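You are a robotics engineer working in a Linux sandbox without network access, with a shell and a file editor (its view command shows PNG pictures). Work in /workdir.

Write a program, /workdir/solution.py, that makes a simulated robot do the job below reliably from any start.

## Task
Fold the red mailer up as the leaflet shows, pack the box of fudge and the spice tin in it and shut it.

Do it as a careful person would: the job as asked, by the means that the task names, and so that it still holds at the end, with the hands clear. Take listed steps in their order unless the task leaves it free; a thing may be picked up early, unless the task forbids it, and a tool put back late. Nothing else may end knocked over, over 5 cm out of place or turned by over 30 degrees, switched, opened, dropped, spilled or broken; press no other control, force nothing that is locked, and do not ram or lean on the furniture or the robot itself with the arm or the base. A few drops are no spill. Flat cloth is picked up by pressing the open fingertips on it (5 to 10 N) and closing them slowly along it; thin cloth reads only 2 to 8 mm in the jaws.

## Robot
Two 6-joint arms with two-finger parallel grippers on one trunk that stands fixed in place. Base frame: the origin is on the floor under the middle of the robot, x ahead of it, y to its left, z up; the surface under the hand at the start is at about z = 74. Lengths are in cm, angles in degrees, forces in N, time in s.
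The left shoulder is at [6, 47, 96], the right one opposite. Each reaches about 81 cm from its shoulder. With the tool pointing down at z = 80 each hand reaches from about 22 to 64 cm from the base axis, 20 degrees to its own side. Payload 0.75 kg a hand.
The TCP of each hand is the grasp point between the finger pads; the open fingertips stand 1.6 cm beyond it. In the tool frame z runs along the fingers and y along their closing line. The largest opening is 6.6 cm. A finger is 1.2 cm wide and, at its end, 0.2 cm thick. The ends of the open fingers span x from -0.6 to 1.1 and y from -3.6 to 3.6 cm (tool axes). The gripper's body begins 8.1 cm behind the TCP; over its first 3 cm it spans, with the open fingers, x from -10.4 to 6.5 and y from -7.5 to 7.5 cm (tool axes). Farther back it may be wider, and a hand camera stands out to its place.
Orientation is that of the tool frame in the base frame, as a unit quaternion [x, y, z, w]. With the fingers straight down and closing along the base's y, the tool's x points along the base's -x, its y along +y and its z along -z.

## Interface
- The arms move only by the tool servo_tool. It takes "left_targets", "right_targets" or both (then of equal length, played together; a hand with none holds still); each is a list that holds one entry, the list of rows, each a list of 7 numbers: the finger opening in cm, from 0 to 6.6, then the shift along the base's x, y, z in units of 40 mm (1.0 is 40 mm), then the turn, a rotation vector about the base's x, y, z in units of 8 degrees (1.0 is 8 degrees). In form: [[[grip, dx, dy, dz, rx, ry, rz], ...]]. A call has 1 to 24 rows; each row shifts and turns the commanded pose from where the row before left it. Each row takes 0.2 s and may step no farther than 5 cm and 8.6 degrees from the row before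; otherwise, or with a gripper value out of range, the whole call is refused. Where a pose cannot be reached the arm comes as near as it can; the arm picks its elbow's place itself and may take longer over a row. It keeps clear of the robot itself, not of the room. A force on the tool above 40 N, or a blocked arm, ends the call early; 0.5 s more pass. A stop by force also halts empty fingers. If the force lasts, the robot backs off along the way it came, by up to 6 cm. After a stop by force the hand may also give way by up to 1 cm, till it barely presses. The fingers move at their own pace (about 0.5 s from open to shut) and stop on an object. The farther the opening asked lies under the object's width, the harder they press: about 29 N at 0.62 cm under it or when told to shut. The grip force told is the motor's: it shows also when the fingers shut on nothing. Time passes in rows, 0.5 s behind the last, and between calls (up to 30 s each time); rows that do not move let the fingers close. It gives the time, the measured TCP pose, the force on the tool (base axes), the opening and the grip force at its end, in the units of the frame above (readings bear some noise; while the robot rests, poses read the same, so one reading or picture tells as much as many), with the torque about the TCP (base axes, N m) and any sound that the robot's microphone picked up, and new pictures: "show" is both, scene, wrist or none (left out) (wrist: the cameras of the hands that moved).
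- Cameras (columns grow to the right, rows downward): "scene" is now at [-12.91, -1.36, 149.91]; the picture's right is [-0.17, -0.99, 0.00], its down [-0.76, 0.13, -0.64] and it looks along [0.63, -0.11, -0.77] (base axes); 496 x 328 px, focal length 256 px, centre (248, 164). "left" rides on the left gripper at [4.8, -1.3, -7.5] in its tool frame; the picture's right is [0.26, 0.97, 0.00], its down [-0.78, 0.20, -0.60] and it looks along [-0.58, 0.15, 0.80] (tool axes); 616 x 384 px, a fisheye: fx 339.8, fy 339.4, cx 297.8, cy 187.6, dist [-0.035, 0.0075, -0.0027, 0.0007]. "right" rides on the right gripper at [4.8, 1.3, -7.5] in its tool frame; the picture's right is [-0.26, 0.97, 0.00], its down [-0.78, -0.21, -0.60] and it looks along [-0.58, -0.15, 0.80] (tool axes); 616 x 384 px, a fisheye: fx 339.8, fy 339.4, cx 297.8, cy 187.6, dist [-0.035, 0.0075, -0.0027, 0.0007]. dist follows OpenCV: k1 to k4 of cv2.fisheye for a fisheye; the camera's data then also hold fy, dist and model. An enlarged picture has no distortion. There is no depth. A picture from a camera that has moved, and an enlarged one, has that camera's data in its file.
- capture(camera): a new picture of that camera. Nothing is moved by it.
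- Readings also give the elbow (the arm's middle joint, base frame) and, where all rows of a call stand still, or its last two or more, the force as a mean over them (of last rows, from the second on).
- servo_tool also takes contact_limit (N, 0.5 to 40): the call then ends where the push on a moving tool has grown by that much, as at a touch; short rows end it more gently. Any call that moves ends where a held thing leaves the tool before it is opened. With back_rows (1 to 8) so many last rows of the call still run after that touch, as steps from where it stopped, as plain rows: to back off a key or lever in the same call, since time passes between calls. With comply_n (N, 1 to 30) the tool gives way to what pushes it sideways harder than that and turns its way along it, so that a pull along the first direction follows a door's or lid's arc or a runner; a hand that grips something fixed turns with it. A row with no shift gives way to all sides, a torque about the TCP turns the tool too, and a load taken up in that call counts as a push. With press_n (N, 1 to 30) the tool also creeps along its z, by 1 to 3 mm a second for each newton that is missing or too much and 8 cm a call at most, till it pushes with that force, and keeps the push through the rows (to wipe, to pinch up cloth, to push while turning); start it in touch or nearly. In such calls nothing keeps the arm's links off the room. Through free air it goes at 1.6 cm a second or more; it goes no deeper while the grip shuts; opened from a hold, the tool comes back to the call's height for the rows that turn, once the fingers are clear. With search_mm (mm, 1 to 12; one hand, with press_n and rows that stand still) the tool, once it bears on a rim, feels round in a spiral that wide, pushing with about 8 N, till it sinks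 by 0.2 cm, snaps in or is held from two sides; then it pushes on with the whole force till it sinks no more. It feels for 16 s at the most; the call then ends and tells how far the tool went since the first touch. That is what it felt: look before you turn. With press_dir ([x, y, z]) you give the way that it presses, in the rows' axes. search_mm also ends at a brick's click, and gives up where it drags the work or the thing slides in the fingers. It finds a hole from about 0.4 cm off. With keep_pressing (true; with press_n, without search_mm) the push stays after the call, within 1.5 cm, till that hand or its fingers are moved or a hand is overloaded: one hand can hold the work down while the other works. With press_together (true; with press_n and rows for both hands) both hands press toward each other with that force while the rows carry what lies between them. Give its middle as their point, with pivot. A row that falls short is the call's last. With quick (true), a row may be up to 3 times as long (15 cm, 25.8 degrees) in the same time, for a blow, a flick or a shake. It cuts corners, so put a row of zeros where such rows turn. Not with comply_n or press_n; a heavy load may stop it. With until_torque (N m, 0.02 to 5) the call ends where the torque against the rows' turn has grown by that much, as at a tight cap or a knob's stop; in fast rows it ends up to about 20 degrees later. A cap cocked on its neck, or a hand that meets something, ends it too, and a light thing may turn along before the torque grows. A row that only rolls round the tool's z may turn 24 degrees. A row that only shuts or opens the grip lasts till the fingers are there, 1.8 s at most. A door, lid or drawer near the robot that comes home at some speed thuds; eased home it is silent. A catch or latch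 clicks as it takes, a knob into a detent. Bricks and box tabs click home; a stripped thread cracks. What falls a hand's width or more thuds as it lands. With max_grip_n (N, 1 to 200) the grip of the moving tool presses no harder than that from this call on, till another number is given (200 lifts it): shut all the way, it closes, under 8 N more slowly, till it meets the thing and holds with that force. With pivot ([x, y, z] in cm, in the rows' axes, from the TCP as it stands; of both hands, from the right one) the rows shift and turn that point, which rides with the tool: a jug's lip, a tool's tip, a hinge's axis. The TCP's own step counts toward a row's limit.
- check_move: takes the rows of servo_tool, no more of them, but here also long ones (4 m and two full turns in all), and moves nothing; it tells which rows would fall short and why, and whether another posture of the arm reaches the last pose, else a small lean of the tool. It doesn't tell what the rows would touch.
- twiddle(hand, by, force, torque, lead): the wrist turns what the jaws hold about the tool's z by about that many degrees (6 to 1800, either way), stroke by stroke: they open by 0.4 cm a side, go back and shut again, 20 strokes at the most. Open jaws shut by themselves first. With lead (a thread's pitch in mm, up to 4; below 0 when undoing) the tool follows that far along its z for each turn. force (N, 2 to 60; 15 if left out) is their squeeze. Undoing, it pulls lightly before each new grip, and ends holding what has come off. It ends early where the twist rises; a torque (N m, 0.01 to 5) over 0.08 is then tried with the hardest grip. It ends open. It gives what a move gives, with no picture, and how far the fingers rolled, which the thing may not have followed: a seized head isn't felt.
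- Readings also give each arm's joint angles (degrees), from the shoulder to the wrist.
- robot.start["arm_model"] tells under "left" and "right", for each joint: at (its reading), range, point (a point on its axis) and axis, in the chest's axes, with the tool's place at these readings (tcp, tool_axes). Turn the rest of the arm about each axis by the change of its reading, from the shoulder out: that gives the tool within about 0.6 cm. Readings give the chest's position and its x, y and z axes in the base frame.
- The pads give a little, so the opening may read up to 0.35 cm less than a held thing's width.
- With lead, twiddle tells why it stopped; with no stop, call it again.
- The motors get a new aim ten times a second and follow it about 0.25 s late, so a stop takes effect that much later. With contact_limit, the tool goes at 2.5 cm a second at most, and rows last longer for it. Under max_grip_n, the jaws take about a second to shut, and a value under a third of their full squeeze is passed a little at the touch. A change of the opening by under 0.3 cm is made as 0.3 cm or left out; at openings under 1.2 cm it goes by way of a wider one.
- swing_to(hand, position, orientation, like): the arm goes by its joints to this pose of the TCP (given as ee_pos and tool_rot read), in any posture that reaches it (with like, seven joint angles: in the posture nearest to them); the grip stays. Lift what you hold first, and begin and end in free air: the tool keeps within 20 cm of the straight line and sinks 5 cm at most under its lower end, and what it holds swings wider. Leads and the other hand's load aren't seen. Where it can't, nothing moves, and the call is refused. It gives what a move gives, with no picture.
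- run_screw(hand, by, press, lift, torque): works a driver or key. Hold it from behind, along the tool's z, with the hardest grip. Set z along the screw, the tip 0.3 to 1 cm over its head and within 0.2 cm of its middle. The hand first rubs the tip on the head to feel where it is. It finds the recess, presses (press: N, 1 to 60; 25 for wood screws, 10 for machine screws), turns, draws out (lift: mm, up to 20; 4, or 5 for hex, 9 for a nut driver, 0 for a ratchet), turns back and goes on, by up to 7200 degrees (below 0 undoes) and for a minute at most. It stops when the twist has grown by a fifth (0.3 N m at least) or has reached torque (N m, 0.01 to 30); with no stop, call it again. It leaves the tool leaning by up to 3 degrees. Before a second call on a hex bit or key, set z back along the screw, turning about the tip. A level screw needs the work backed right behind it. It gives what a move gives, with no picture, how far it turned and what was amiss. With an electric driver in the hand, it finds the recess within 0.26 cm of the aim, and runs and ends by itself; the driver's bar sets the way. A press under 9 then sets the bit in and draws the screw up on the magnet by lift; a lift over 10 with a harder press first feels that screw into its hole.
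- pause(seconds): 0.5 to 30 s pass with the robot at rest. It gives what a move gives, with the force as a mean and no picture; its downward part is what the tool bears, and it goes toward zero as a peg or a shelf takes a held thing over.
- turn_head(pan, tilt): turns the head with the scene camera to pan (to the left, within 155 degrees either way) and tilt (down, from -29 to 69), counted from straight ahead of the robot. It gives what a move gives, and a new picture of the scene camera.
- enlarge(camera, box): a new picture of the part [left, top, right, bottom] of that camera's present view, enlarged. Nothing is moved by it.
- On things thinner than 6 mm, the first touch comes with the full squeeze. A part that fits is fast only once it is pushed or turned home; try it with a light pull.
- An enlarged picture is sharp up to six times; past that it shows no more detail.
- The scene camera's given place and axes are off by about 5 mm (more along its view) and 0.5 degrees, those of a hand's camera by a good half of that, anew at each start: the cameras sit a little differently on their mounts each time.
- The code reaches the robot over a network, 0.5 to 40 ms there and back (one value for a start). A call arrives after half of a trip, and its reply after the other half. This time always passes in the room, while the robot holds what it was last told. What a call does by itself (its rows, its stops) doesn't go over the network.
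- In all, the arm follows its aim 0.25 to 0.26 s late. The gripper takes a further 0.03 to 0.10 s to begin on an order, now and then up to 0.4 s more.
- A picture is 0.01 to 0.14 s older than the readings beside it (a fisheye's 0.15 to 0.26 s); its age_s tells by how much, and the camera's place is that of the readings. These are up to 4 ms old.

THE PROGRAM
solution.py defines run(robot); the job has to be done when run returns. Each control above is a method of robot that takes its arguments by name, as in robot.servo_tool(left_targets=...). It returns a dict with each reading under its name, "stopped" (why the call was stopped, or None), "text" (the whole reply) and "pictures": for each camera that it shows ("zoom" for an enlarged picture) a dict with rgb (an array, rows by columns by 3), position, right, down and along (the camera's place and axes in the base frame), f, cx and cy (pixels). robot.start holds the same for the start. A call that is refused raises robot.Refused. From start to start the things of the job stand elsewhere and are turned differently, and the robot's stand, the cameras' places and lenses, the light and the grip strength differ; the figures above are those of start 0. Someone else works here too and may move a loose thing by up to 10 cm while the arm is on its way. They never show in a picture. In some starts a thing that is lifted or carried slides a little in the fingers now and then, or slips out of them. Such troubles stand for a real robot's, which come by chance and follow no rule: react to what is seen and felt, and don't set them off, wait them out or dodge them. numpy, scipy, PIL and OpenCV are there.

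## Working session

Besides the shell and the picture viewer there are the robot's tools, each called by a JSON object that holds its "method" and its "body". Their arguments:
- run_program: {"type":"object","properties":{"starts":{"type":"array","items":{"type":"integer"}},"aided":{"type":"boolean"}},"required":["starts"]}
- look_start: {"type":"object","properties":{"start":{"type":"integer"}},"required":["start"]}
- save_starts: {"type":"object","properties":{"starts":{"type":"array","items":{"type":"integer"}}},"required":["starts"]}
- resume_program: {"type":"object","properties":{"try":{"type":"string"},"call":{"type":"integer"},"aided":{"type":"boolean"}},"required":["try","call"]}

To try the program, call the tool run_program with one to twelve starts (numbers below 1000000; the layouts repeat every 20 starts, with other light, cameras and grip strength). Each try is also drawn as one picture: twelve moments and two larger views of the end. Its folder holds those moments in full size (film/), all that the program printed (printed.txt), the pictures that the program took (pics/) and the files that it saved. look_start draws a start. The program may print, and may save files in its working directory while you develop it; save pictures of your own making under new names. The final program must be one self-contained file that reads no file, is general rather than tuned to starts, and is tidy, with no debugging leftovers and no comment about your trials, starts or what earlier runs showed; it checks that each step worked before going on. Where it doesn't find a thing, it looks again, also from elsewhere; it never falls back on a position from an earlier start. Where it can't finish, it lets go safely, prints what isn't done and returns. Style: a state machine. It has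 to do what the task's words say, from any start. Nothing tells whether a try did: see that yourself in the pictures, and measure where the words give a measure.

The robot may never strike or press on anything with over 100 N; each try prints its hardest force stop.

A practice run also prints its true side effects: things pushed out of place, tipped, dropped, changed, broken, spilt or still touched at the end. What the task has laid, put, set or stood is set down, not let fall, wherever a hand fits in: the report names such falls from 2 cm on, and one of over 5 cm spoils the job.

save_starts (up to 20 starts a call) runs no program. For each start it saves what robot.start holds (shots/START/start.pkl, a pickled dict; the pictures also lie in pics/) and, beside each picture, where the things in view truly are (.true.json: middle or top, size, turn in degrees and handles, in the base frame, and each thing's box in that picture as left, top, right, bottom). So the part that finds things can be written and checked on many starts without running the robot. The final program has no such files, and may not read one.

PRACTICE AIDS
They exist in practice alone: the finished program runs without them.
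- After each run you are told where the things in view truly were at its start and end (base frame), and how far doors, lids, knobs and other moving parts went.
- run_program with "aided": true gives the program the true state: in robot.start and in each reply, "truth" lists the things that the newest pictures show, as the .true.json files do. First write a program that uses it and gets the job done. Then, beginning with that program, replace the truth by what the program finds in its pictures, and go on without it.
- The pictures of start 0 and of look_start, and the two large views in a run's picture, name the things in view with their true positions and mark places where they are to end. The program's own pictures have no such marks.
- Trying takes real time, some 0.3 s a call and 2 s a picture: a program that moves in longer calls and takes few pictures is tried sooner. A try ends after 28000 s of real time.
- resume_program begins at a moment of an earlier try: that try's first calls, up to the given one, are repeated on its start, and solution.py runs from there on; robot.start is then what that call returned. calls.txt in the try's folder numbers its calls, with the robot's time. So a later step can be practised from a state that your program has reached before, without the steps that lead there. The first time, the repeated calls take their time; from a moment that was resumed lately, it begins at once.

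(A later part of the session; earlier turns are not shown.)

```bash
cd /workdir; cat src/f_poses.py src/i_fold.py
```

```text
# --------------------------------------------------------------------------
# Hand poses on the mailer m; level vectors and spots are in its own axes
# --------------------------------------------------------------------------
HAND_OF = {"L": "left", "R": "right"}
OTHER = {"left": "right", "right": "left", "L": "R", "R": "L"}

Fold = namedtuple("Fold", "name hinge out length camera lean opening force")
FRONT_WALL = Fold("front", (3.5, -5.4), (0, -1), 6.5, (-1, 0), (8, -9), OPEN, 12.5)
FRONT_EDGE = FRONT_WALL._replace(lean=(1, -11))
BACK_EARS = {side: Fold("back ear " + side, (s * 8.48, 7.2), (s, 0), 4.97, (0, -1), (13 * s, 0), 3.2, 8) for side, s in SIDES.items()}
SIDE_WALLS = {side: Fold("inner " + side, (s * 15.33, -0.5), (s, 0), 6.95, (0, 1), (9 * s, -3), 4.6, 10) for side, s in SIDES.items()}

Pin = namedtuple("Pin", "hand spot lean roll")
FRONT_PINS = Pin("left", (2.5, 3.3), (-20, 20), 270), Pin("left", (-4.0, 3.3), (-20, 20), 270)
EAR_PINS = {"R": Pin("left", (-4.0, 2.0), (-18, 0), 345), "L": Pin("right", (4.0, 2.0), (18, 0), 195)}

FRONT_CREASE, EAR_CREASE, FRONT_REST, BACK_HALFWAY, FLAP_ANGLE = 149.0, 162.0, 86.0, 37.0, 114.0
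FIRST_PINCHES = {"L": ((1.8, 3.2), 18), "R": ((1.8, 3.2), 5)}
SECOND_PINCH = (3.2, 3.1), 30

SWEEP = ((4.0, -2.8, 1.5), (4.0, -0.8, 2.0), (3.9, 0.8, 3.6), (3.2, 2.2, 5.0), (1.8, 3.3, 5.0), (0.2, 3.6, 5.0),
         (-1.4, 3.1, 5.0), (-2.4, 2.2, 3.6), (-2.9, 1.2, 2.0), (-2.9, 0.3, SHUT))
EAR_SWEEP = ((4.0, -2.1, SHUT), (4.0, -0.4, 1.2), (3.9, 0.8, 2.2), (3.2, 2.2, 3.6), (1.8, 3.3, 4.7), (0.2, 3.6, 5.0),
             (-1.4, 3.1, 4.5), (-2.4, 2.2, 3.5), (-2.9, 1.2, 2.0), (-2.9, 0.3, SHUT))
LEAVING = (*SWEEP[8:3:-1], (7.0, 3.0, 5.0))
FLAP_SWEEP = ((4.8, -2.8, 1.5), (4.8, -0.8, 2.0), (4.8, 1.4, 4.0), (4.5, 3.3, 6.0), (3.4, 4.7, OPEN), (1.8, 5.1, OPEN), (0.0, 4.8, 6.2))
FLAP_SPOT, TUCKED = 0.5, 67

PAD = TIP - [0.0, 0.0, 0.65]
PITCH = 13.0
PACKED = {FUDGE: (-3.3, 0.45, 9.0), TIN: (3.5, 0.4, -9.0)}


def toward_shoulder(hand, point):
    return unit((SHOULDER[hand] - point) * [1, 1, 0])


def frame(m, lean, closing, camera):
    return hand_frame(*(m.axes @ [*vector, 0.0] for vector in (lean, closing, camera)))


def carried(pose, m, place):
    """A pose that rides with the mailer from m to another place."""
    turn = place.axes @ m.axes.T
    return place.at(0, 0) + turn @ (pose[0] - m.at(0, 0)), turn @ pose[1], pose[2]


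def pinning(m, pin):
    """Shut fingertips on the base."""
    return tips_at(m.at(*pin.spot, CARD), frame(m, pin.lean, (-sind(pin.roll), cosd(pin.roll)), (cosd(pin.roll), sind(pin.roll))))


def finger_at(m, fold, angle, gap=0.0, depth=0.0):
    """The outer finger bears on a panel that stands at an angle.

    The fingertip reaches past the panel's edge by depth; gap keeps the pad away from the panel.
    """
    out, R = m.axes @ [*fold.out, 0.0], frame(m, fold.lean, fold.out, fold.camera)
    along, face = out * cosd(angle) + UP * sind(angle), out * sind(angle) - UP * cosd(angle)
    point = m.at(*fold.hinge, CARD / 2) + fold.length * along + CARD / 2 * face
    if angle < 90 - np.dot(fold.lean, fold.out):
        point = point + depth * R[:, 2] + gap * out
    else:
        point = point - depth * along + gap * face
    return tips_at(point, R, fold.opening, out)


def edge_angle(m, fold):
    """How steeply the line from a crease to the free edge beyond it rises."""
    R, t = m.panel_poses()[fold.name]
    edge = R @ [*(np.array(fold.hinge) + fold.length * np.array(fold.out)), 0.0] + t - m.at(*fold.hinge, CARD / 2)
    return np.degrees(np.arctan2(edge[2], edge @ m.axes @ [*fold.out, 0.0]))


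def sweep_round(crease, out, ahead, R, steps):
    """One finger sweeps a panel round its crease, from `out` through `ahead`, and pinches it flat."""
    return [tips_at(crease + a * out + b * ahead, R, opening, ahead) for a, b, opening in steps]


def ear_sweep(m, side, steps=EAR_SWEEP):
    """The sweep of a front ear, which ends pinched to the standing wall."""
    s, (U, V, _) = SIDES[side], m.axes.T
    up, inward = UP * sind(FRONT_REST) - V * cosd(FRONT_REST), V * sind(FRONT_REST) + UP * cosd(FRONT_REST)
    R = from_rotvec((90 - FRONT_REST) * U) @ frame(m, (s * 13, 0), (0, 1), (-s, 0))
    return sweep_round(m.at(s * 8.48, -5.4, CARD / 2) + 3.0 * up, s * U, inward, R, steps)


def front_pinch(m, side):
    """Open astride the front wall, nearly shut, and shut on it."""
    return ear_sweep(m, side, ((-2.9, 1.8, 3.3), (-2.9, 0.75, 1.5), (-2.9, 0.0, SHUT)))


def back_ear_pinch(m, side, spot, lean):
    """A spot of a back ear between the fingertips; spot counts up the wall and away from it."""
    along, height = rot_z(m.angles["back"])[:2, :2] @ spot
    return tips_at(m.at(SIDES[side] * 8.48, 5.4 + along, CARD / 2 + height), frame(m, (0, lean), (1, 0), (0, -SIDES[side])))


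def round_back_crease(m, pose, angle):
    hinge, turn = m.at(0, 5.4, CARD / 2), from_rotvec(angle * m.axes[:, 0])
    return hinge + turn @ (pose[0] - hinge), turn @ pose[1], pose[2]


def astride(m, side, height, opening, inward=0.0):
    """A finger on each side of the line where a side's ears stand."""
    return tips_at(m.at(SIDES[side] * (8.48 - inward), 1.5, height), frame(m, (0, -18), (1, 0), (0, 1)), opening)


def side_frame(m, side, lean, back=-9.0):
    return frame(m, (SIDES[side] * lean, back), (1, 0), (0, 1))


def side_point(m, side, outer, top, inner, reach, gap=0.0):
    """A point on the outside of a side's inner wall, `reach` from its crease."""
    total = outer + top + inner
    links = ((6.5, outer), (0.69, outer + top), (reach, total), (CARD / 2 + gap, total - 90))
    out, height = sum(length * np.array([cosd(angle), sind(angle)]) for length, angle in links)
    return m.at(SIDES[side] * (8.83 + out), -0.5, CARD / 2 + height)


def side_push(m, side, outer, top, inner, depth, gap=0.0, opening=4.6):
    """The outer finger bears on a side's edge, or on its face once that is steep enough."""
    lean, out = np.interp(outer, [0, 60], [9, 16]), SIDES[side] * m.axes[:, 0]
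    R = side_frame(m, side, lean, np.interp(outer, [0, 50], [-3, -9]))
    if outer + top + inner < 90 - lean:
        point = side_point(m, side, outer, top, inner, 6.26) + depth * R[:, 2] + gap * out
    else:
        point = side_point(m, side, outer, top, inner, 6.26 - depth, gap)
    return tips_at(point, R, opening, out)


def side_roll(m, side, outer, top, inner, reach, lean, opening=None, gap=0.0):
    """The inner finger bears on the inner wall; the other one stays on the outer wall unless an opening is given."""
    point, out = side_point(m, side, outer, top, inner, reach, gap), SIDES[side] * m.axes[:, 0]
    opening = opening or (m.at(SIDES[side] * 9.1, 0) - point) @ out / cosd(lean)
    return tips_at(point, side_frame(m, side, lean), opening, -out)


def side_foot(m, side, opening):
    """Astride a rolled side, the outer pad at its foot."""
    return tips_at(m.at(SIDES[side] * 9.05, -0.5, 0.75), side_frame(m, side, 2), opening, SIDES[side] * m.axes[:, 0])


def wall_pinch(m, side, height, opening):
    """Astride a finished side wall."""
    return tips_at(m.at(SIDES[side] * 8.48, -0.5, height), side_frame(m, side, 0), opening)


def wall_top(m):
    """The fingertips on top of the right wall, clear of the lid's way."""
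    return tips_at(m.at(8.65, -1.5, 6.8), frame(m, (25, 0), (1, 0), (0, 1)), 0.6)


def wing_sweep(m, side, steps):
    """The sweep of a wing, with the fingers coming nearly level from its side."""
    s, (R, t) = SIDES[side], m.panel_poses()["lid"]
    out, up, ahead = s * R[:, 0], R[:, 1], R[:, 2]
    tool = tool_frame(-out * sind(72) - up * cosd(72), ahead)
    return sweep_round(R @ [s * 7.75, 18.2, 0] + t, out, ahead, tool if tool[2, 0] < 0 else tool @ rot_z(180), steps)


def lid_frame(m, lean):
    """Tool axes for the left hand over the lid; lean is toward the back."""
    return from_rotvec(-lean * m.axes[:, 0]) @ frame(m, (-18, 0), (0, 1), (1, 0))


def flap_sweep(m):
    """A pose beside the flap, then the sweep."""
    R, t = m.panel_poses()["lid"]
    sweep = sweep_round(R @ [FLAP_SPOT, 22.38, 0] + t, R[:, 1], R[:, 2], lid_frame(m, 0), FLAP_SWEEP)
    return [moved(sweep[0], -9 * R[:, 0]), *sweep]


def wedge(m, lid, flap=FLAP_ANGLE):
    """One fingertip on the folded flap and the other on the back of the lid."""
    poses = m.changed(angles={"lid": lid, "flap": flap}).panel_poses()
    front, ridge = (R @ [FLAP_SPOT, v, -CARD / 2] + t for (R, t), v in ((poses["flap"], 25.9), (poses["lid"], 22.38)))
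    R, normal = lid_frame(m, -min(16.0, lid / 3)), poses["lid"][0][:, 2]
    return tips_at(front, R, min(OPEN, abs((ridge - front) @ normal / (R[:, 1] @ normal))), -m.axes[:, 1])


def on_lid(m, lid, reach, lean, opening=OPEN):
    """The open hand with its rear fingertip on the lid."""
    R, t = m.changed(angles={"lid": lid}).panel_poses()["lid"]
    return tips_at(R @ [FLAP_SPOT, 11.9 + reach, -CARD / 2] + t, lid_frame(m, lean), opening, m.axes[:, 1])


def lid_front(m):
    return tips_at(m.at(0, -3.6, 6.8), lid_frame(m, 5))


def grasp_at(item, pitch, opening=OPEN):
    """The pads beside an item's middle; the fisheye is on its +x side and the hand leans the other way."""
    R = hand_frame(-pitch * item.R[:, 0], item.R[:, 1], item.R[:, 0])
    return item.p - R @ PAD, R, opening


def packed(m, goods, back=0.0):
    """An item just over its place in the box, tilted so that the hand leans away from the near wall."""
    u, v, tilt = PACKED[goods]
    return Item(goods, m.at(u, v - back, CARD + goods.height / 2 + 0.4), m.axes @ rot_y(tilt) @ rot_z(90))


# --------------------------------------------------------------------------
# Folding the walls
# --------------------------------------------------------------------------
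class Folding(Moves):
    """Moves on the walls and their ears."""

    def edge_height(self, fold):
        return fold.length * sind(max(0.0, min(edge_angle(self.mailer, fold), 90.0)))

    def lift_edge(self, hand, fold, last, force):
        """Press a pad against a panel's edge and rise with it to an angle; says whether the edge came along."""
        m, arm, clear = self.mailer, self.rig[hand], self.edge_height(fold)
        first, inward = np.degrees(np.arcsin(clear / fold.length)), -m.axes @ [*fold.out, 0.0]
        contact = finger_at(m, fold, first, 0.0, min(1.2, clear - 0.3))
        self.rig.line(hand, moved(contact, 0.5 * UP - 0.9 * inward), moved(contact, 0.1 * UP - 0.7 * inward), step=0.5, free=True)
        if clear < 0.9:
            self.rig.press(hand, 3.0, -UP, rows=9)
        level = arm.pose[0][2]

        def drawn_in(height):
            return fold.length * cosd(first) - np.sqrt(fold.length**2 - min(clear + height, 0.95 * fold.length) ** 2)

        shift = ((contact[0] - arm.pose[0]) @ inward + force / 8) * inward
        for _ in range(25):
            if not self.rig.nudge(hand, shift):
                break
            risen, felt = arm.pose[0][2] - level, -arm.force @ inward
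            print(f"      risen {risen:.2f} ahead {(arm.pose[0] - contact[0]) @ inward - drawn_in(risen):.2f} F {f1(arm.force,0)}")  # dev
            if (arm.pose[0] - contact[0]) @ inward > drawn_in(risen) + 1.5 + min(1.2, clear):
                break
            if clear + risen > fold.length * sind(last) - 0.2:
                self.note("lifted")
                return True
            step = (0.5 if risen < 1.5 else 0.8) * (felt > 0.8 * force - 1)
            follow = drawn_in(risen + step) - drawn_in(risen)
            shift = step * UP + (follow + np.clip((force - felt) / 12, -0.3, 0.5)) * inward
        self.note("slipped")
        return False

    def let_edge_go(self, hand, fold):
        arm, out = self.rig[hand], self.mailer.axes @ [*fold.out, 0.0]
        self.rig.line(hand, moved(arm.pose, ((finger_at(self.mailer, fold, 0, 1.6)[0] - arm.pose[0]) @ out) * out), step=0.8, free=True)

    def pry(self, hand, fold):
        """Bend a flat panel up just enough for a pad to get below its edge."""
        for attempt in range(7):
            if self.rig[hand].tips[2] > TABLE + 6:
                self.come_down({hand: finger_at(self.mailer, fold, 0.0, 0.8)}, above=1.5)
            elif attempt:
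                self.rig.line(hand, moved(finger_at(self.mailer, fold, 0.0, 1.0), 1.5 * UP), step=1.5, free=True)
            self.look(hand, loose={fold.name: 8} if self.mailer.angles[fold.name] else {})
            if self.edge_height(fold) > 0.9:
                return
            lifted = self.lift_edge(hand, fold, 40, fold.force)
            self.let_edge_go(hand, fold)
            self.expect({fold.name: 15.0 if lifted else 5.0})
            if lifted:
                return
        raise Trouble(f"could not lift the edge of the panel '{fold.name}'")

    def get_under(self, hand, fold, angle):
        """Raise a pried panel on a pad."""
        for _ in range(4):
            ready = finger_at(self.mailer, fold, edge_angle(self.mailer, fold), 1.0)
            self.rig.line(hand, moved(ready, 0.5 * UP), step=1.5, free=True)
            self.look(hand, loose={fold.name: 8})
            pried = self.edge_height(fold) > 0.9
            lifted = self.lift_edge(hand, fold, angle, 4.5 if pried else fold.force)
            if lifted and pried:
                return
            self.let_edge_go(hand, fold)
            self.expect({fold.name: max(self.mailer.angles[fold.name], 18.0 if lifted else 5.0)})
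        raise Trouble(f"could not get under the panel '{fold.name}'")

    def crease(self, hand, fold, angle, seconds):
        """Fold a pried panel well over, hold it there so that the crease sets, and let it come back."""
        self.get_under(hand, fold, 48)
        m, rest = self.mailer, 0.6 * (angle - 13)
        depth = min(1.3, fold.length * sind(55) - (self.rig[hand].pose[0] - finger_at(m, fold, 0)[0])[2])
        self.rig.follow({hand: [finger_at(m, fold, a, 0.0, np.interp(a, [55, 80], [max(0.6, depth), 1.3]))
                                for a in (*range(57, int(angle) - 3, 6), angle)]}, settle=2)
        self.rig.call("pause", seconds=seconds)
        self.note("creased")
        back = [(a, 0.0) for a in np.arange(angle - 10, rest, -14)] + [(rest, 0.6), (rest, 1.2)]
        self.rig.follow({hand: [finger_at(m, fold, a, gap, 1.3) for a, gap in back]}, free=True)
        self.rise(hand)
        self.expect({fold.name: rest + 4})

    def pinch_front_wall(self, side):
        hand, (ready, *pinch) = HAND_OF[side], front_pinch(self.mailer, side)
        self.come_down({hand: ready}, above=0.0)
        self.rig.line(hand, *pinch, step=0.5, settle=4, max_grip_n=200)
        self.note("wall pinched")
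        self.check_pinch(hand, "the front wall", 1)
        self.expect({"front": FRONT_REST})

    def fold_front_ear(self, side):
        """Sweep a front ear round with one finger, pinch it to the wall for a moment and let it come back upright."""
        hand, sweep = HAND_OF[side], ear_sweep(self.mailer, side)
        self.come_down({hand: sweep[0]}, above=0.0)
        self.rig.follow({hand: through(sweep[:-1], 0.7)})
        self.rig.line(hand, sweep[-1], step=0.5, settle=1, max_grip_n=200)
        self.note("ear pinched")
        self.check_pinch(hand, "the front ear", 2)
        self.rig.line(hand, *sweep[-2:3:-1], step=1.0, free=True)
        self.rise(hand)
        self.expect({"front ear " + side: 94.0})
        self.note("ear left")

    def release_front_wall(self, side):
        hand = HAND_OF[side]
        self.rig.line(hand, *front_pinch(self.mailer, side)[1::-1], step=0.7, free=True)
        self.rise(hand)

    def pinch_back_ears(self, pinches):
        """pinches: for each side, the spot and the hand's lean."""
        poses = {HAND_OF[side]: back_ear_pinch(self.mailer, side, *pinch) for side, pinch in pinches.items()}
        self.come_down({hand: moved(pose, -0.6 * MIRROR[hand] * self.mailer.axes[:, 0], 3.2) for hand, pose in poses.items()}, above=0.0, height=84.0)
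        self.rig.follow({hand: through([self.rig[hand].target, pose], 0.2) for hand, pose in poses.items()}, settle=3, max_grip_n=200)
        self.note("ears pinched")
        for side in pinches:
            self.check_pinch(HAND_OF[side], "the back ear", 1)
            self.expect({"back ear " + side: 90.0})

    def turn_back_wall(self, hands, goal, within, limit):
        """Turn the back wall up by pinched ears until it is seen at an angle; the table keeps the base from turning along."""
        m, turned = self.mailer, 0.0
        poses = {hand: self.rig[hand].target for hand in hands}
        for _ in range(4):
            lack = goal - self.mailer.angles["back"]
            if abs(lack) < within:
                return
            step = min(lack, limit - turned)
            angles = turned + np.linspace(0, step, 2 + int(abs(step) / 3))[1:]
            self.rig.follow({hand: [round_back_crease(m, pose, angle) for angle in angles] for hand, pose in poses.items()}, settle=1)
            turned += step
            self.expect({"back": goal - 1})
            self.note("back wall")
            self.look(loose={"back": 6})
        if abs(goal - self.mailer.angles["back"]) > 3 * within:
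            raise Trouble("could not raise the back wall")

    def clamp_ears(self):
        """From astride them, clamp the right ears: that holds the mailer and its back wall."""
        m, arm = self.mailer, self.rig["right"]
        self.push_down("right", 3)
        self.rig.line("right", moved(arm.pose, 0.8 * UP), astride(m, "R", 1.2, 1.2), astride(m, "R", 0.8, 1.2), step=0.4, free=True)
        self.clamp("right")
        self.check_pinch("right", "the ears", 1)
        self.expect({"back ear R": 90.0, "front ear R": 90.0})

    def raise_side(self, side):
        """Bend a side up against the ears and fold the strip at its top over, so that both creases set."""
        hand, fold = HAND_OF[side], SIDE_WALLS[side]
        self.pry(hand, fold)
        self.get_under(hand, fold, 40)
        m = self.mailer
        self.rig.follow({hand: [side_push(m, side, a, 10, 35, np.interp(a, [3, 45], [1.0, 1.5]), 0.0, np.interp(a, [50, 80], [4.6, OPEN]))
                                for a in np.arange(3, 88, 3)]})
        self.note("upright")
        steps = ((78, 7, 26, 1.5), (68, 4, 19, 1.5), (66, 4, 18, 3.3), (66, 4, 18, 5.1), (78, 5, 19, 5.1), (90, 7, 22, 5.1))
        self.rig.line(hand, *[side_push(m, side, *step, 0.0, OPEN) for step in steps], step=0.5)
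        self.note("raised")
        self.rig.follow({hand: [side_push(m, side, 92, top, 34, 5.1, -0.15, OPEN) for top in np.arange(12, 103, 5)]})
        self.rig.call("pause", seconds=5)
        self.note("top folded")
        back = ((88, 88, 24, 0), (82, 76, 20, 0), (76, 66, 18, 0), (70, 58, 16, 0), (62, 52, 15, 0), (54, 50, 14, 0), (48, 48, 13, 0.8))
        self.rig.follow({hand: [side_push(m, side, *angles, 5.1, gap, OPEN) for *angles, gap in back]}, free=True)
        self.rise(hand, height=90.0)
        self.expect({"outer " + side: 88.0, "top " + side: 45.0, "inner " + side: 18.0, "front ear " + side: 93.0, "back ear " + side: 93.0})
        self.note("side raised")

    def roll_side(self, side):
        """Push a creased side upright and roll its inner wall over the ears."""
        m, hand = self.mailer, HAND_OF[side]
        self.come_down({hand: side_roll(m, side, 50, 50, 15, 3.0, 18, OPEN, 2.5)}, above=0.0, height=88.0)
        self.rig.line(hand, *[side_roll(m, side, *angles, 3.0, 18, OPEN, 0.3) for angles in ((50, 50, 15), (65, 54, 18), (78, 58, 21), (91, 62, 23))], step=0.5)
        steps = ((70, 25, 3.0, 18), (86, 32, 3.3, 16), (93, 41, 4.0, 12), (95, 50, 5.2, 6))
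        self.rig.line(hand, *[side_roll(m, side, 91, *step) for step in steps], side_foot(m, side, 4.2), step=0.4)
        self.note("down")
        self.touch(hand)
        for opening in (2.6, 1.8, 1.2):
            self.rig.line(hand, side_foot(m, side, opening), step=0.1)
        self.note("rolled")

    def seat_wall(self, side, heard):
        """Drag a rolled inner wall down between the pads till its tabs click; heard counts the clicks before the roll."""
        hand = HAND_OF[side]
        rig, arm = self.rig, self.rig[hand]
        for squeeze, height in ((9, 2.4), (12, 2.8), (16, 3.4), (7, 3.4), (12, 3.8), (16, 4.2), (16, 4.2)):
            if rig.clicks > heard:
                break
            loose = arm.width + 0.5
            rig.line(hand, moved(arm.pose, 0, loose), moved(arm.pose, (TABLE + height - arm.tips[2]) * UP, loose), step=0.4)
            rig.follow({hand: [moved(arm.target, 0, SHUT)]}, settle=6, max_grip_n=squeeze)
            self.note("squeezed")
            rig.line(hand, moved(arm.target, (height - 0.4) * (0.2 * toward_shoulder(hand, arm.tips) - UP)), step=0.3)
            self.note("dragged")
        if rig.clicks == heard:
            raise Trouble(f"the tabs of the {hand} wall did not click")
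        self.expect({f"{name} {side}": 90.0 for name in ("outer", "top", "inner", "front ear", "back ear")} | {"front": 89.0, "back": 89.0})
```

```bash
cd /workdir; cat src/k_lid.py src/e_eyes.py src/d_sight.py
```

```text
# --------------------------------------------------------------------------
# Shutting the lid
# --------------------------------------------------------------------------
class Closing(Moves):
    """Moves on the lid, its wings and its flap."""

    def hold_lid(self, side):
        """Pinch the standing lid from the side, over its flat wing."""
        hand = HAND_OF[side]
        ready, near, *hold = wing_sweep(self.mailer, side, ((8.5, 2.5, 5.0), (-1.8, 2.5, 5.0), (-1.8, 0.8, 1.6), (-1.8, 0.0, SHUT)))
        self.travel({hand: ready})
        self.rig.line(hand, near, step=1.5, free=True)
        self.rig.line(hand, *hold, step=0.5, settle=4, max_grip_n=200)
        self.note("lid held")
        self.check_pinch(hand, "the lid", 1)

    def fold_wing(self, side):
        """Sweep a wing over and pinch it to the lid."""
        hand = HAND_OF[side]
        ready, *sweep = wing_sweep(self.mailer, side, ((8.0, -2.8, 1.5), *SWEEP))
        self.travel({hand: ready})
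        self.rig.line(hand, sweep[0], step=1.5, free=True)
        self.rig.follow({hand: through(sweep[:-1], 0.8)})
        self.rig.line(hand, sweep[-1], step=0.5, settle=3, max_grip_n=200)
        self.note("wing pinched")
        self.check_pinch(hand, "the wing", 2)
        self.expect({"wing " + side: 170.0})

    def leave_lid(self, side, *steps):
        self.rig.line(HAND_OF[side], *wing_sweep(self.mailer, side, steps), step=0.9, free=True)
        self.expect({"wing " + side: min(self.mailer.angles["wing " + side], 94.0)})
        self.note("lid left")

    def fold_flap(self):
        """With the lid held: sweep the flap over and keep it and the lid in a wedge."""
        beside, *sweep = flap_sweep(self.mailer)
        self.travel({"left": beside})
        self.rig.line("left", sweep[0], step=1.5, free=True)
        for part in (sweep[:4], sweep[3:5], sweep[4:], [sweep[-1], wedge(self.mailer, self.mailer.angles["lid"])]):
            self.rig.follow({"left": through(part, 0.8)}, settle=1)
        self.expect({"flap": FLAP_ANGLE - 3})
        self.note("flap")

    def hold_wall_top(self):
        self.come_down({"right": wall_top(self.mailer)}, above=0.5)
        self.rig.press("right", 4)
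        self.rig.press("right", 15, keep_pressing=True)
        self.note("wall top held")

    def tuck_flap(self):
        """Lower the lid in the wedge till the flap is behind the front wall; returns by how much the command leads the hand."""
        m, lead = self.mailer, np.zeros(3)
        self.rig.follow({"left": [wedge(m, angle) for angle in range(4, 41, 4)]})
        for flap in FLAP_ANGLE + np.array([0, 4, 8]):
            for angles in (range(42, 49, 3), range(51, 59, 2), range(59, TUCKED + 1, 2)):
                self.rig.follow({"left": [moved(wedge(m, angle, flap), lead) for angle in angles]}, settle=1)
                lead = self.rig.insist("left", wedge(m, angles[-1], flap), lead)
                print("   lead", f1(lead, 2))  # dev
                self.note("lowering")
            if np.linalg.norm(wedge(m, TUCKED, flap)[0] - self.rig["left"].pose[0]) < 0.5:
                return lead
            self.rig.follow({"left": [wedge(m, angle, flap) for angle in range(TUCKED - 3, 39, -3)]})
            lead = np.zeros(3)
        raise Trouble("something keeps the lid from going down")

    def lower_lid(self):
        """Tuck the flap in, let it go, and push the lid on down with the rear fingertip."""
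        m, lead = self.mailer, self.tuck_flap()
        for steps in (((TUCKED, 5.5, -12, 5.6), (TUCKED + 3, 6.0, -6)), ((80, 6.4, 0), (88, 6.8, 6))):
            self.rig.line("left", *[moved(on_lid(m, *step), lead * UP) for step in steps], step=0.5)
            self.note("shutting")
        self.rise("left", height=TABLE + 10.5)
        self.expect({"lid": 85.0, "flap": 92.0, "wing L": 90.0, "wing R": 90.0})

    def press_lid(self):
        """Press the lid home near its front edge."""
        arm = self.rig["left"]
        self.come_down({"left": lid_front(self.mailer)}, above=2.2, height=85.0)
        self.rig.line("left", moved(arm.target, -2.0 * UP), step=0.3)
        self.push_down("left", 6)
        self.push_down("left", 14, rows=10)
        self.rig.call("pause", seconds=15)
        self.note("pressed")
        self.let_go("left")
        self.expect({"lid": 90.0, "flap": 90.0})

    def see_lid(self):
        """Find the lid's angle from the white frame printed on it; a lid that hides the frame counts as half open."""
        camera = self.eyes.zoom(self.mailer.at(0, 0, 5), 14)
        u, v = np.meshgrid(np.arange(-8.4, 8.45, 0.1), np.arange(-6.0, 6.05, 0.1))
        off_line = np.maximum(np.abs(u) - 6.68, np.abs(v) - 4.29)[12:-12, 12:-12].astype("f4")

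        def likeness(angle, turn):
            R, t = self.mailer.changed((0, 0, turn), {"back": 90.0, "lid": angle}).panel_poses()["lid"]
            rgb = np.nan_to_num(sample(camera["image"], project(camera, np.dstack([u, v + 17.14, 0 * u - CARD / 2]) @ R.T + t)))
            return np.nan_to_num(cv2.matchTemplate(rgb[..., 1] / (rgb[..., 0] + 1), np.exp(-(off_line / 0.15) ** 2), cv2.TM_CCOEFF_NORMED,
                                                   mask=(np.abs(off_line) < 0.55).astype("f4")), posinf=0).max()

        score, angle = max((likeness(angle, turn), angle) for angle in range(96, 50, -2) for turn in (-2, -1, 0, 1, 2))
        self.expect({"lid": float(angle) if score > 0.5 else 45.0})
        self.note(f"lid seen {angle} {score:.2f}")


class Eyes:
    """The cameras, with their errors taken out."""

    def __init__(self, rig):
        self.rig = rig
        self.head = None
        self.shift = np.zeros(6)
        self.gains = dict.fromkeys(("scene", *HANDS), 1.0)

    def turn_head(self, pan, tilt):
        self.head, self.shift = smoothed(self.rig.call("turn_head", pan=pan, tilt=tilt)["pictures"]["scene"]), np.zeros(6)
        return self.head

    def scene(self):
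        return shifted(smoothed(self.rig.call("capture", camera="scene")["pictures"]["scene"], self.gains["scene"]), self.shift)

    def zoom(self, centre, radius):
        """An enlarged picture round a point."""
        camera, (rows, columns) = shifted(self.head, self.shift), self.head["rgb"].shape[:2]
        x, y = project(camera, centre)
        r = camera["f"] * radius / ((centre - camera["position"]) @ camera["along"])
        box = [max(0, x - 1.5 * r), max(0, y - r), min(columns, x + 1.5 * r), min(rows, y + r)]
        picture = self.rig.call("enlarge", camera="scene", box=[int(round(b)) for b in box])["pictures"]["zoom"]
        return shifted(smoothed(picture, self.gains["scene"]), self.shift)

    def hand(self, hand):
        picture = smoothed(self.rig.call("capture", camera=hand)["pictures"][hand], self.gains[hand])
        return self.rig[hand].camera(picture, self.rig[hand].q)

    def calibrate(self, blank, aside):
        """Look at the flat blank from several sides with both hands, which end at the poses `aside`; returns where it lies."""
        rig, centre = self.rig, blank.at(0, 2)
        self.shift, self.gains, views = np.zeros(6), dict.fromkeys(self.gains, 1.0), []
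        for roll, inward, ahead, height in ((0, 0, 0, 90), (55, 0, 10, 86), (55, 25, -10, 88), (-35, 10, -15, 85), (-35, -15, 15, 89)):
            goals = {}
            for hand in HANDS:
                s = -MIRROR[hand]
                R = rot_x(-s * inward) @ rot_y(ahead) @ rot_z(-s * roll) @ tool_frame(-UP, [0, 1, 0])
                p = np.array([centre[0] - 1 - 3 * (roll < 0), centre[1] + s * (16 if roll > 0 else 12), height])
                for _ in range(30):
                    if rig[hand].can_reach([(p, R, OPEN)], 6):
                        break
                    p = p + unit((np.array([36, 26 * s, height]) - p))
                goals[hand] = (p, R, OPEN)
            rig.travel(goals, settle=2, show="wrist")
            views += [(hand, rig[hand].q.copy(), smoothed(rig.reply["pictures"][hand])) for hand in HANDS]
        rig.travel(aside)
        views.append(("scene", None, self.zoom(blank.at(0, 7), 24)))
        blank, self.shift, good = calibrate(rig, views, blank)
        print("   calibration", good)  # dev
        if min(good["left"], good["right"]) < 3 or not good["scene"]:
            raise Trouble("could not calibrate the cameras on the blank")
        for name in self.gains:
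            gains = [table_gains(picture if name == "scene" else rig[name].camera(picture, q), blank) for own, q, picture in views if own == name]
            self.gains[name] = np.median([g for g in gains if g is not None] or [np.ones(3)], 0)
        return blank

    def follow_mailer(self, mailer, hands, slack, loose):
        """Where the mailer is now; each hand that looks also corrects its own place."""
        cameras = [self.zoom(mailer.at(0, 5, 2), 20)] + [self.hand(hand) for hand in hands]
        if mismatch(mailer, cameras[0]) > 0.12:
            print("   mismatch", f1(mismatch(mailer, cameras[0]), 2))  # dev
            found = find_mailer(self.scene(), mailer, 36)
            if found is None:
                raise Trouble("lost sight of the mailer")
            if mismatch(found, cameras[0]) < mismatch(mailer, cameras[0]) - 0.04:
                mailer, slack, cameras[0] = found, 1.2, self.zoom(found.at(0, 5, 2), 20)
        for name, doubt in loose.items():
            if doubt > 6:
                mailer = scan(mailer, cameras, name, 2.5 * doubt)
        doubts = [[0.03] * 6] + [[0.2] * 3 + [0.15] * 3] * len(hands)
        mailer, shifts, counts = track(mailer, cameras, doubts, slack, {name: min(doubt, 6) for name, doubt in loose.items()})
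        for hand, camera, shift, count in zip(hands, cameras[1:], shifts[1:], counts[1:]):
            arm = self.rig[hand]
            if count >= 25:
                arm.base = arm.base + shift[:3] + np.cross(np.radians(shift[3:]), arm.tips - camera["position"])
        self.last = (shifts, counts, mismatch(mailer, cameras[0]))  # dev
        return mailer


# --------------------------------------------------------------------------
# Finding the blank, the free table and the things to pack
# --------------------------------------------------------------------------
CELL = 0.5
MAP_X, MAP_Y = np.arange(10, 90, CELL), np.arange(-55, 70, CELL)
TABLE_COLOUR = np.array([140.0, 168.0, 152.0])


def is_table(rgb):
    green = rgb[..., 1:2] / (rgb[..., ::2] + 1)
    return ((green > [1.11, 1.045]) & (green < [1.34, 1.35])).all(-1)


def is_cream(rgb):
    return (rgb[..., 0] > 0.93 * rgb[..., 1]) & (rgb[..., 0] < 1.35 * rgb[..., 1]) & (rgb[..., 1] > 100)


def is_blue(rgb):
    return (rgb[..., 2] > 1.22 * rgb[..., 1] + 6) & (rgb[..., 2] > 1.3 * rgb[..., 0])


def shade(rgb):
    """Hue and brightness, on scales that do not depend on the exposure."""
    logs = 100 * np.log(rgb + 8)
    return logs - logs[..., 1:2] * [1.0, 0.6, 1.0]


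def top_view(camera, height=0.0):
    """The picture laid out on a level plane over the table, one pixel a map cell; unseen cells are NaN."""
    points = np.stack(np.meshgrid(MAP_X, MAP_Y, [TABLE + height], indexing="ij"), -1)[:, :, 0]
    ahead = (points - camera["position"]) @ camera["along"] > 1.0
    return np.where(ahead[..., None], sample(camera["image"], project(camera, points)), np.nan)


def stamp(outlines, yaw, radius):
    """Some outlines, turned, as a square of map cells round their origin."""
    half = int(radius / CELL)
    fine = np.zeros((4 * (2 * half + 1),) * 2, np.uint8)
    for outline in outlines:
        cells = (np.array(outline) @ rot_z(yaw)[:2, :2].T / CELL + half + 0.5) * 4 - 0.5
        cv2.fillPoly(fine, [np.round(cells[:, ::-1] * 16).astype(np.int32)], 255, shift=4)
    return cv2.resize(fine, None, fx=0.25, fy=0.25, interpolation=cv2.INTER_AREA).astype("f4") / 255


def grown(cells, by):
    size = 2 * int(round(by / CELL)) + 1
    return cv2.dilate(cells, cv2.getStructuringElement(cv2.MORPH_ELLIPSE, (size, size)))


def overlap(cells, shape):
    """For each place of a stamp on the map, the sum of the cells below it."""
    return cv2.filter2D(np.nan_to_num(cells).astype("f4"), -1, shape, borderType=cv2.BORDER_CONSTANT)


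def best_place(yaws, scores):
    """(score, x, y, yaw) at the peak of the maps scores(yaw)."""
    peaks = [(cv2.minMaxLoc(scores(yaw)), yaw) for yaw in yaws]
    (_, score, _, (column, row)), yaw = max(peaks, key=lambda peak: peak[0][1])
    return score, MAP_X[row], MAP_Y[column], float(yaw)


def find_mailer(camera, mailer, turn):
    """Where on the table the mailer lies, turned by `turn` at most from how it was, or None."""
    view, eye = top_view(camera), camera["position"]
    red, other = is_red(view), is_backdrop(view)

    def scores(yaw):
        corners = Mailer(mailer.x, mailer.y, yaw, mailer.angles).corners()
        shadows = [eye + (points - eye) * (TABLE - eye[2]) / (points[:, 2:] - eye[2]) - mailer.at(0, 0) for points in corners]
        shape = stamp([shadow[:, :2] for shadow in shadows], 0, 36)
        return (overlap(red, 2 * shape - grown(shape, 2.5)) - overlap(other, shape)) / shape.sum()

    yaw = best_place(mailer.yaw + np.arange(-turn, turn + 1, 6), scores)[3]
    score, x, y, yaw = best_place(np.arange(yaw - 4, yaw + 5), scores)
    return Mailer(x, y, wrap(yaw + 90) - 90, mailer.angles) if score > 0.3 else None


def table_gains(picture, blank):
    """Factors that give the table round the blank its usual colour, or None."""
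    points, _, normals = blank.edges(picture["position"], blank.silhouette(picture["position"]))
    colours = sample(picture["image"], project(picture, np.array([points + gap * normals for gap in (1.5, 3, 5)]))).reshape(-1, 3)
    colours = colours[(colours[:, 1] > colours[:, 0]) & (colours[:, 1] > 70) & (colours[:, 1] < 250)]
    return TABLE_COLOUR / np.median(colours, 0) if len(colours) > 40 else None


Goods = namedtuple("Goods", "name outline width height squeeze colour")
FUDGE = Goods("box of fudge", ((4.9, 2.6), (-4.9, 2.6), (-4.9, -2.6), (4.9, -2.6)), 5.2, 1.9, 7.0, is_cream)
TIN = Goods("spice tin", tuple((2.8 * cosd(a), 2.8 * sind(a)) for a in range(0, 360, 10)), 5.6, 1.9, 12.0, is_blue)


class Item:
    """One of the goods, with its middle at p and its axes R; the fingers close along its y."""

    def __init__(self, goods, p, R):
        self.goods, self.p, self.R = goods, np.asarray(p, float), R

    @classmethod
    def lying(cls, goods, x, y, yaw):
        return cls(goods, [x, y, TABLE + goods.height / 2], rot_z(yaw))

    @property
    def yaw(self):
        return np.degrees(np.arctan2(self.R[1, 0], self.R[0, 0]))

    @property
    def corners(self):
        return self.p + np.pad(self.goods.outline, ((0, 0), (0, 1))) @ self.R.T

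    def changed(self, x):
        """Shifted by x[:3] and turned by x[3:], both in its own axes."""
        return Item(self.goods, self.p + self.R @ x[:3], self.R @ from_rotvec(x[3:]))

    def silhouette(self, eye):
        """Points, tangents and outward directions along the outline that an eye above sees, in the item's axes."""
        eye, rim = (eye - self.p) @ self.R, []
        for a, b, normal in outline_edges(self.goods.outline):
            facing = normal @ (eye[:2] - a) > 0
            count = max(1, int(np.linalg.norm(b - a) / 0.3))
            rim += [((*(a + (b - a) * f), self.goods.height * (0.5 - facing)), (*(b - a), 0), (*normal, -1.0 * facing))
                    for f in (np.arange(count) + 0.5) / count]
        return np.swapaxes(np.array(rim), 0, 1)


def disc(point, radius):
    return np.hypot(MAP_X[:, None] - point[0], MAP_Y - point[1]) < radius


def find_item(camera, goods, region):
    """Where one of the goods lies within some map cells, or None."""
    view = top_view(camera, 0.7 * goods.height)
    like, table = goods.colour(view), is_green(view) | is_red(view)
    hidden = ~(like | table) & ~(view.max(-1) > 95)
    _, labels, sizes, _ = cv2.connectedComponentsWithStats(like.astype(np.uint8), connectivity=4)
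    large = like & (sizes[labels, cv2.CC_STAT_AREA] * CELL**2 > 160)

    def scores(yaw):
        shape = stamp([goods.outline], yaw, 9)
        ring = grown(shape, 2.5) - grown(shape, 1.0)
        area = shape.sum() - 0.7 * np.minimum(overlap(hidden, shape), 0.5 * shape.sum())
        fill = overlap(like - 0.5 * large, shape) / area
        if goods is TIN:
            fill = np.minimum(fill + overlap(view.min(-1) > 130, stamp([np.array(goods.outline) * 0.7], 0, 9)) / area, 4 * fill)
        around = (0.4 * overlap(table, ring) - overlap(like, ring)) / ring.sum()
        return ((fill - overlap(table, shape) / area + around) * region).astype("f4")

    score, *place = best_place(range(0, 180, 8) if goods is FUDGE else [0], scores)
    SCORES.append((score, *place))  # dev
    return Item.lying(goods, *place) if score > (0.7 if goods is FUDGE else 0.55) else None


SCORES = []  # dev


def fit_item(camera, item, doubt):
    """The item moved so that its outline lies on the edges in a picture, or None."""
    x, like = np.zeros(6), item.goods.colour
    pixels = camera["f"] / np.linalg.norm(item.p - camera["position"])
    size = 2 * int(0.17 * pixels) + 1
    camera = {**camera, "image": cv2.morphologyEx(camera["image"], cv2.MORPH_CLOSE, cv2.getStructuringElement(cv2.MORPH_ELLIPSE, (size, size)))}

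    def beyond(rgb):
        return (~like(rgb) | (rgb[..., 1] < 120) & (rgb[..., 1] > rgb[..., 0])) & ~(is_hand(rgb) & (rgb[..., 2] > 0.92 * rgb[..., 1])) & ~is_blue(rgb)

    def misfit(y):
        seen = item.changed(y)
        return ((project(camera, seen.p + points[found] @ seen.R.T) - edge) * across).sum(1) / max(0.7, 0.15 * reach * pixels)

    for reach in [r for r in (1.6, 1.1, 0.7, 0.4, 0.25, 0.25) if r <= 1.6 * max(doubt[:3])]:
        seen = item.changed(x)
        points, tangents, outward = seen.silhouette(camera["position"])
        found, edge, across = find_edges(camera, seen.p + points @ seen.R.T, tangents @ seen.R.T, outward @ seen.R.T, int(np.clip(reach * pixels, 3, 60)),
                                         like, beyond, shade)
        if len(found) < 0.25 * len(points):
            return None
        x, _, errors = robust_fit(misfit, x, np.maximum(doubt, 1e-3), (1.5,))
    return item.changed(x) if np.median(np.abs(errors)) < 1.6 else None


def footprint(outlines):
    """The map cells below some outlines."""
    cells = np.zeros((len(MAP_X), len(MAP_Y)), np.uint8)
    for outline in outlines:
        cv2.fillPoly(cells, [np.round((np.asarray(outline)[:, 1::-1] - [MAP_Y[0], MAP_X[0]]) / CELL).astype(np.int32)], 1)
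    return cells


class Distances:
    """How far places lie outside some map cells; below 0 inside them."""

    def __init__(self, cells):
        outside, inside = (cv2.distanceTransform(np.pad(part.astype(np.uint8), 1, constant_values=edge), cv2.DIST_L2, 5)[1:-1, 1:-1]
                           for part, edge in ((cells == 0, 1), (cells > 0, 0)))
        self.values = CELL * np.minimum(outside - inside, 200)

    def __call__(self, points):
        cells = np.round((np.asarray(points)[..., :2] - [MAP_X[0], MAP_Y[0]]) / CELL).astype(int)
        return self.values[tuple(np.moveaxis(np.clip(cells, 0, np.array(self.values.shape) - 1), -1, 0))]


class Room:
    """The table top, and the things on it that must be left alone."""

    def __init__(self, camera, blank, items=()):
        view, below = top_view(camera), footprint(blank.corners())
        own = (grown(below, 1.0) | grown(footprint([item.corners for item in items]), 2.5)) > 0
        table = cv2.morphologyEx((is_table(view) | own).astype(np.uint8), cv2.MORPH_OPEN, np.ones((5, 5), np.uint8))
        labels = cv2.connectedComponents(table, connectivity=4)[1]
        table = (labels == np.bincount(labels[below > 0]).argmax()) & is_table(view) | (below > 0) & is_red(view)
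        self.past_edge = Distances(cv2.fillConvexPoly(np.zeros_like(below), cv2.convexHull(cv2.findNonZero(table.astype(np.uint8))), 1))
        other = ~(is_green(view) & (view[..., 1] > 1.1 * view[..., 0]) | own)
        things = other & ((self.past_edge.values < -1.0) | (view[..., 1] > 140) & (MAP_X[:, None] > 50))
        self.to_things = Distances(grown(cv2.morphologyEx(things.astype(np.uint8), cv2.MORPH_OPEN, np.ones((7, 7), np.uint8)), 1.0) & other)
        self.top = (self.past_edge.values < 0) & (MAP_X[:, None] < 76)

    def gap(self, points):
        """How far some points keep from the things on the table."""
        return float((self.to_things(points) + 0.15 * np.clip(points[:, 2] - TABLE, 0, 15)).min()) - CELL / 2
```

```bash
cd /workdir; cat dev/l.sh; for s in 25 28 42 44 49; do echo "=== $s"; grep -e ^Trouble -e "^   at " -e "^Not done" -e ^END runs/047_start$s/log.txt | cut -c1-220; done
```

```text
#!/bin/bash
# l.sh RUNDIR [from-mark [to-mark]]: log without noise
f=/workdir/runs/$1/log.txt
if [ -n "$3" ]; then sed -n "/MARK $2/,/MARK $3/p" $f; elif [ -n "$2" ]; then sed -n "/MARK $2/,\$p" $f; else cat $f; fi | grep -v -e '^  File' -e '^ t=[0-9.]*$' -e '^    [a-zA-Z~^(]' -e '^     *[~^]' -e '^      risen' -e '   touch' -e 'height corr' -e 'held thing left' -e '^   .servo_tool' | sed -e 's/ e([-0-9. ]*)//g' -e 's/ mis=0.0[0-9]//' -e 's/\.0, /, /g' | cut -c1-${W:-220}
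=== 25
Trouble at 'pack the fudge and the tin': the spice tin is not where it was.
   at pack_goods > pack > pick > sight_from
Trouble at 'pack the fudge and the tin': did not find the spice tin.
   at pack_goods > find_goods > search
Not done: pack the fudge and the tin, and all that follows.
END t 934.1 calls 576 wall 2220
=== 28
Trouble at 'set the goods aside': the spice tin is not where it was.
   at clear_table > shift > transfer > pick > sight_from
Trouble at 'pack the fudge and the tin': lost sight of the mailer.
   at pack_goods > pack > look > follow_mailer
Trouble at 'pack the fudge and the tin': did not find the box of fudge.
   at pack_goods > find_goods > search
Not done: pack the fudge and the tin, and all that follows.
END t 888.1 calls 530 wall 2108
=== 42
Trouble at 'pack the fudge and the tin': lost sight of the mailer.
   at pack_goods > pack > look > follow_mailer
Trouble at 'pack the fudge and the tin': the box of fudge is out of reach.
   at pack_goods > shift > draw_near
Not done: pack the fudge and the tin, and all that follows.
END t 949.6 calls 573 wall 2209
=== 44
Trouble at 'set the goods aside': the spice tin is not where it was.
   at clear_table > shift > transfer > pick > sight_from
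Trouble at 'set the goods aside': stopped in row 2 (right hand): the held thing left the tool; the commanded pose is now the measured one.
   at clear_table > shift > transfer > set_down > line > follow
Not done: set the goods aside, and all that follows.
END t 88.8 calls 57 wall 156
=== 49
Trouble at 'set the goods aside': stopped in row 7 (left hand): the held thing left the tool; the commanded pose is now the measured one.
   at clear_table > shift > transfer > follow
Trouble at 'set the goods aside': stopped in row 1 (left hand): the held thing left the tool; the commanded pose is now the measured one.
   at clear_table > shift > transfer > follow
Not done: set the goods aside, and all that follows.
END t 96.7 calls 58 wall 169
```

```bash
cd /workdir; echo == 44; W=260 dev/l.sh 047_start44 | head -60; echo == 49;  W=260 dev/l.sh 047_start49 | head -60
```

```text
== 44
   calibration {'left': np.int64(5), 'right': np.int64(5), 'scene': np.int64(1)}
   search scene box of fudge ('(47.2 -12.9 74.9)', '(52.6)')
   search scene spice tin ('(35.5 -18.5 74.9)', '(0.0)')
surveyed (24.46 5.81 -99.91) (47.2 -12.9 52.6) (35.5 -18.5 0.0) || dge=(46.7, -13.1, 74.9, 52, 0) || tin=(35, -18.5, 74.9, -111, 0) || M=(24.3, 5.7, 74.1, -100, 0)
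   places {'front wall': '(32 6 -45)2.0', 'left front ear': '(34 6 -95)1.6', 'right front ear': '(34 6 -85)1.6', 'back ears': '(34 6 -90)2.0', 'left side': '(36 6 -85)2.0', 'right side': '(36 6 -85)2.0', 'pack left': '(36 6 -85)2.0', 'pack right': '(34 2 -80)2
   zero (-0.1 0.1 0.3 -2.5 0.9 2.3)(0.2 -0.3 0.0) (0.7 0.5 -0.5 -1.2 -0.8 1.7)(-0.0 0.2 0.1)
#### MARK clear_table t 24.2 call 14 wall 50 cpu 4 (24.5 5.8 -99.9)
   shift spice tin right 13.0 (35.5 -18.5 74.9) to (54.0 -19.0 75.0) (60.3) for right
   seen (35.41 -18.20 74.95) (120.0) off (-0.31 0.16 -5.81)
Trouble at 'set the goods aside': the spice tin is not where it was.
   at clear_table > shift > transfer > pick > sight_from
trouble t=34.8 | l (31.19 31.75 19.37) F(-1 2 0) g6.59 | r (35.49 -18.01 3.15) F(0 1 0) g6.59 || tin=(29.7, -22.8, 74.9, -111, 0)
   look  24.47 5.77 -99.9 moved 0.01 -0.03 -0.0 n=[214]  ERR 0.17 0.07 0.1 
#### MARK clear_table t 43.9 call 29 wall 78 cpu 4 (24.5 5.8 -99.9)
   search scene spice tin ('(30.0 -22.5 75.0)', '(0.0)')
   shift box of fudge right 13.0 (47.2 -12.9 74.9) to (50.0 -19.0 75.0) (62.5) for right
   seen (46.91 -12.94 74.95) (52.4) off (-0.30 -0.13 -5.55)
   seen (47.06 -12.89 74.95) (52.4) off (0.02 0.05 -2.34)
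on table t=63.1 | l (31.28 31.42 19.28) F(-2 0 0) g6.59 | r (47.33 -12.68 0.25) F(-2 -4 17) g6.59
gripped t=67.8 | r (47.00 -12.68 0.28) F(1 2 0) g5.10 || dge=(46.6, -13.1, 75, 52, 0)
   at clear_table > shift > transfer > set_down > line > follow
trouble t=71.4 | r (50.24 -18.95 3.84) F(1 1 1) g3.81 || dge=(50, -19.6, 74.9, 62, 0)
set down t=78.5 | r (49.93 -19.13 2.16) F(1 -0 4) g0.00
   look  24.47 5.77 -99.9 moved 0.00 0.00 0.0 n=[213]  ERR 0.17 0.07 0.1  || dge=(49.9, -19.5, 74.9, 61, 0)
Not done: set the goods aside, and all that follows.
END t 88.8 calls 57 wall 156
== 49
   calibration {'left': np.int64(5), 'right': np.int64(4), 'scene': np.int64(1)}
   search scene box of fudge ('(41.0 -9.6 74.9)', '(100.1)')
   search scene spice tin ('(53.5 -7.5 75.0)', '(0.0)')
surveyed (34.71 18.12 -122.98) (41.0 -9.6 100.1) (53.5 -7.5 0.0) || dge=(41.1, -9.7, 74.9, 100, 0) || tin=(53.4, -7.6, 74.9, -18, 0) || M=(35.1, 18.1, 74.1, -123, 0)
   places {'front wall': '(32 6 -45)2.0', 'left front ear': '(34 6 -95)2.0', 'right front ear': '(34 6 -85)2.0', 'back ears': '(34 6 -90)2.0', 'left side': '(36 6 -85)2.0', 'right side': '(36 8 -85)2.0', 'pack left': '(36 8 -85)2.0', 'pack right': '(34 2 -85)2
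   zero (0.3 -0.1 0.0 -1.7 1.3 -1.1)(0.1 -0.4 -0.0) (0.7 0.3 -0.3 -2.3 1.4 2.4)(0.2 0.4 0.0)
#### MARK clear_table t 24.1 call 14 wall 56 cpu 3 (34.7 18.1 -123.0)
   shift box of fudge left 33.0 (41.0 -9.6 74.9) to (56.0 39.0 75.0) (-39.1) for left
   seen (40.92 -9.74 74.95) (-80.0) off (-0.06 -0.25 -5.44)
   seen (40.89 -9.77 74.95) (-80.0) off (-0.03 0.05 -2.57)
on table t=40.6 | l (41.02 -10.38 0.35) F(-2 6 13) g6.59 | r (31.25 -21.60 19.24) F(-0 -1 1) g6.59
gripped t=45.3 | l (40.41 -10.20 0.35) F(4 -5 1) g5.11 || dge=(40.4, -9.8, 75, 100, 0)
   at clear_table > shift > transfer > follow
trouble t=49.9 | l (52.70 7.35 3.16) F(-1 1 1) g2.53 || dge=(49.1, -0.1, 75.3, 111, 0) || tin=(53.7, -7.6, 74.9, -20, 0) || M=(35.1, 18.2, 74.2, -123, 0)
   look  34.72 18.26 -122.6 moved 0.00 0.14 0.4 n=[257]  ERR -0.38 0.06 0.4 
#### MARK clear_table t 59.8 call 35 wall 111 cpu 5 (34.7 18.3 -122.6)
   search scene box of fudge ('(49.1 -0.0 75.0)', '(111.3)')
   shift box of fudge left 20.0 (49.1 -0.0 75.0) to (56.0 39.0 75.0) (-39.1) for left
   seen (48.88 -0.15 74.95) (-68.9) off (-0.35 -0.16 -5.36)
   seen (48.82 -0.15 74.95) (-68.9) off (-0.06 -0.02 -2.41)
on table t=79.6 | l (48.73 -0.44 0.27) F(-2 3 10) g6.59 | r (31.06 -21.58 19.42) F(-1 -1 0) g6.59 || dge=(49.1, -0.2, 75.2, 111, 0)
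gripped t=84.2 | l (48.57 -0.09 0.33) F(4 -4 1) g5.11 || dge=(48.7, 0, 75.3, 111, 0) || M=(34.9, 18.4, 74.2, -123, 0)
   at clear_table > shift > transfer > follow
trouble t=87.7 | l (48.58 -0.26 3.16) F(1 -0 0) g1.98 || dge=(48.5, 0, 75.2, 111, 0)
   look  34.54 18.40 -122.8 moved -0.17 0.14 -0.2 n=[257]  ERR -0.36 0.00 0.2 
Not done: set the goods aside, and all that follows.
END t 96.7 calls 58 wall 169
```

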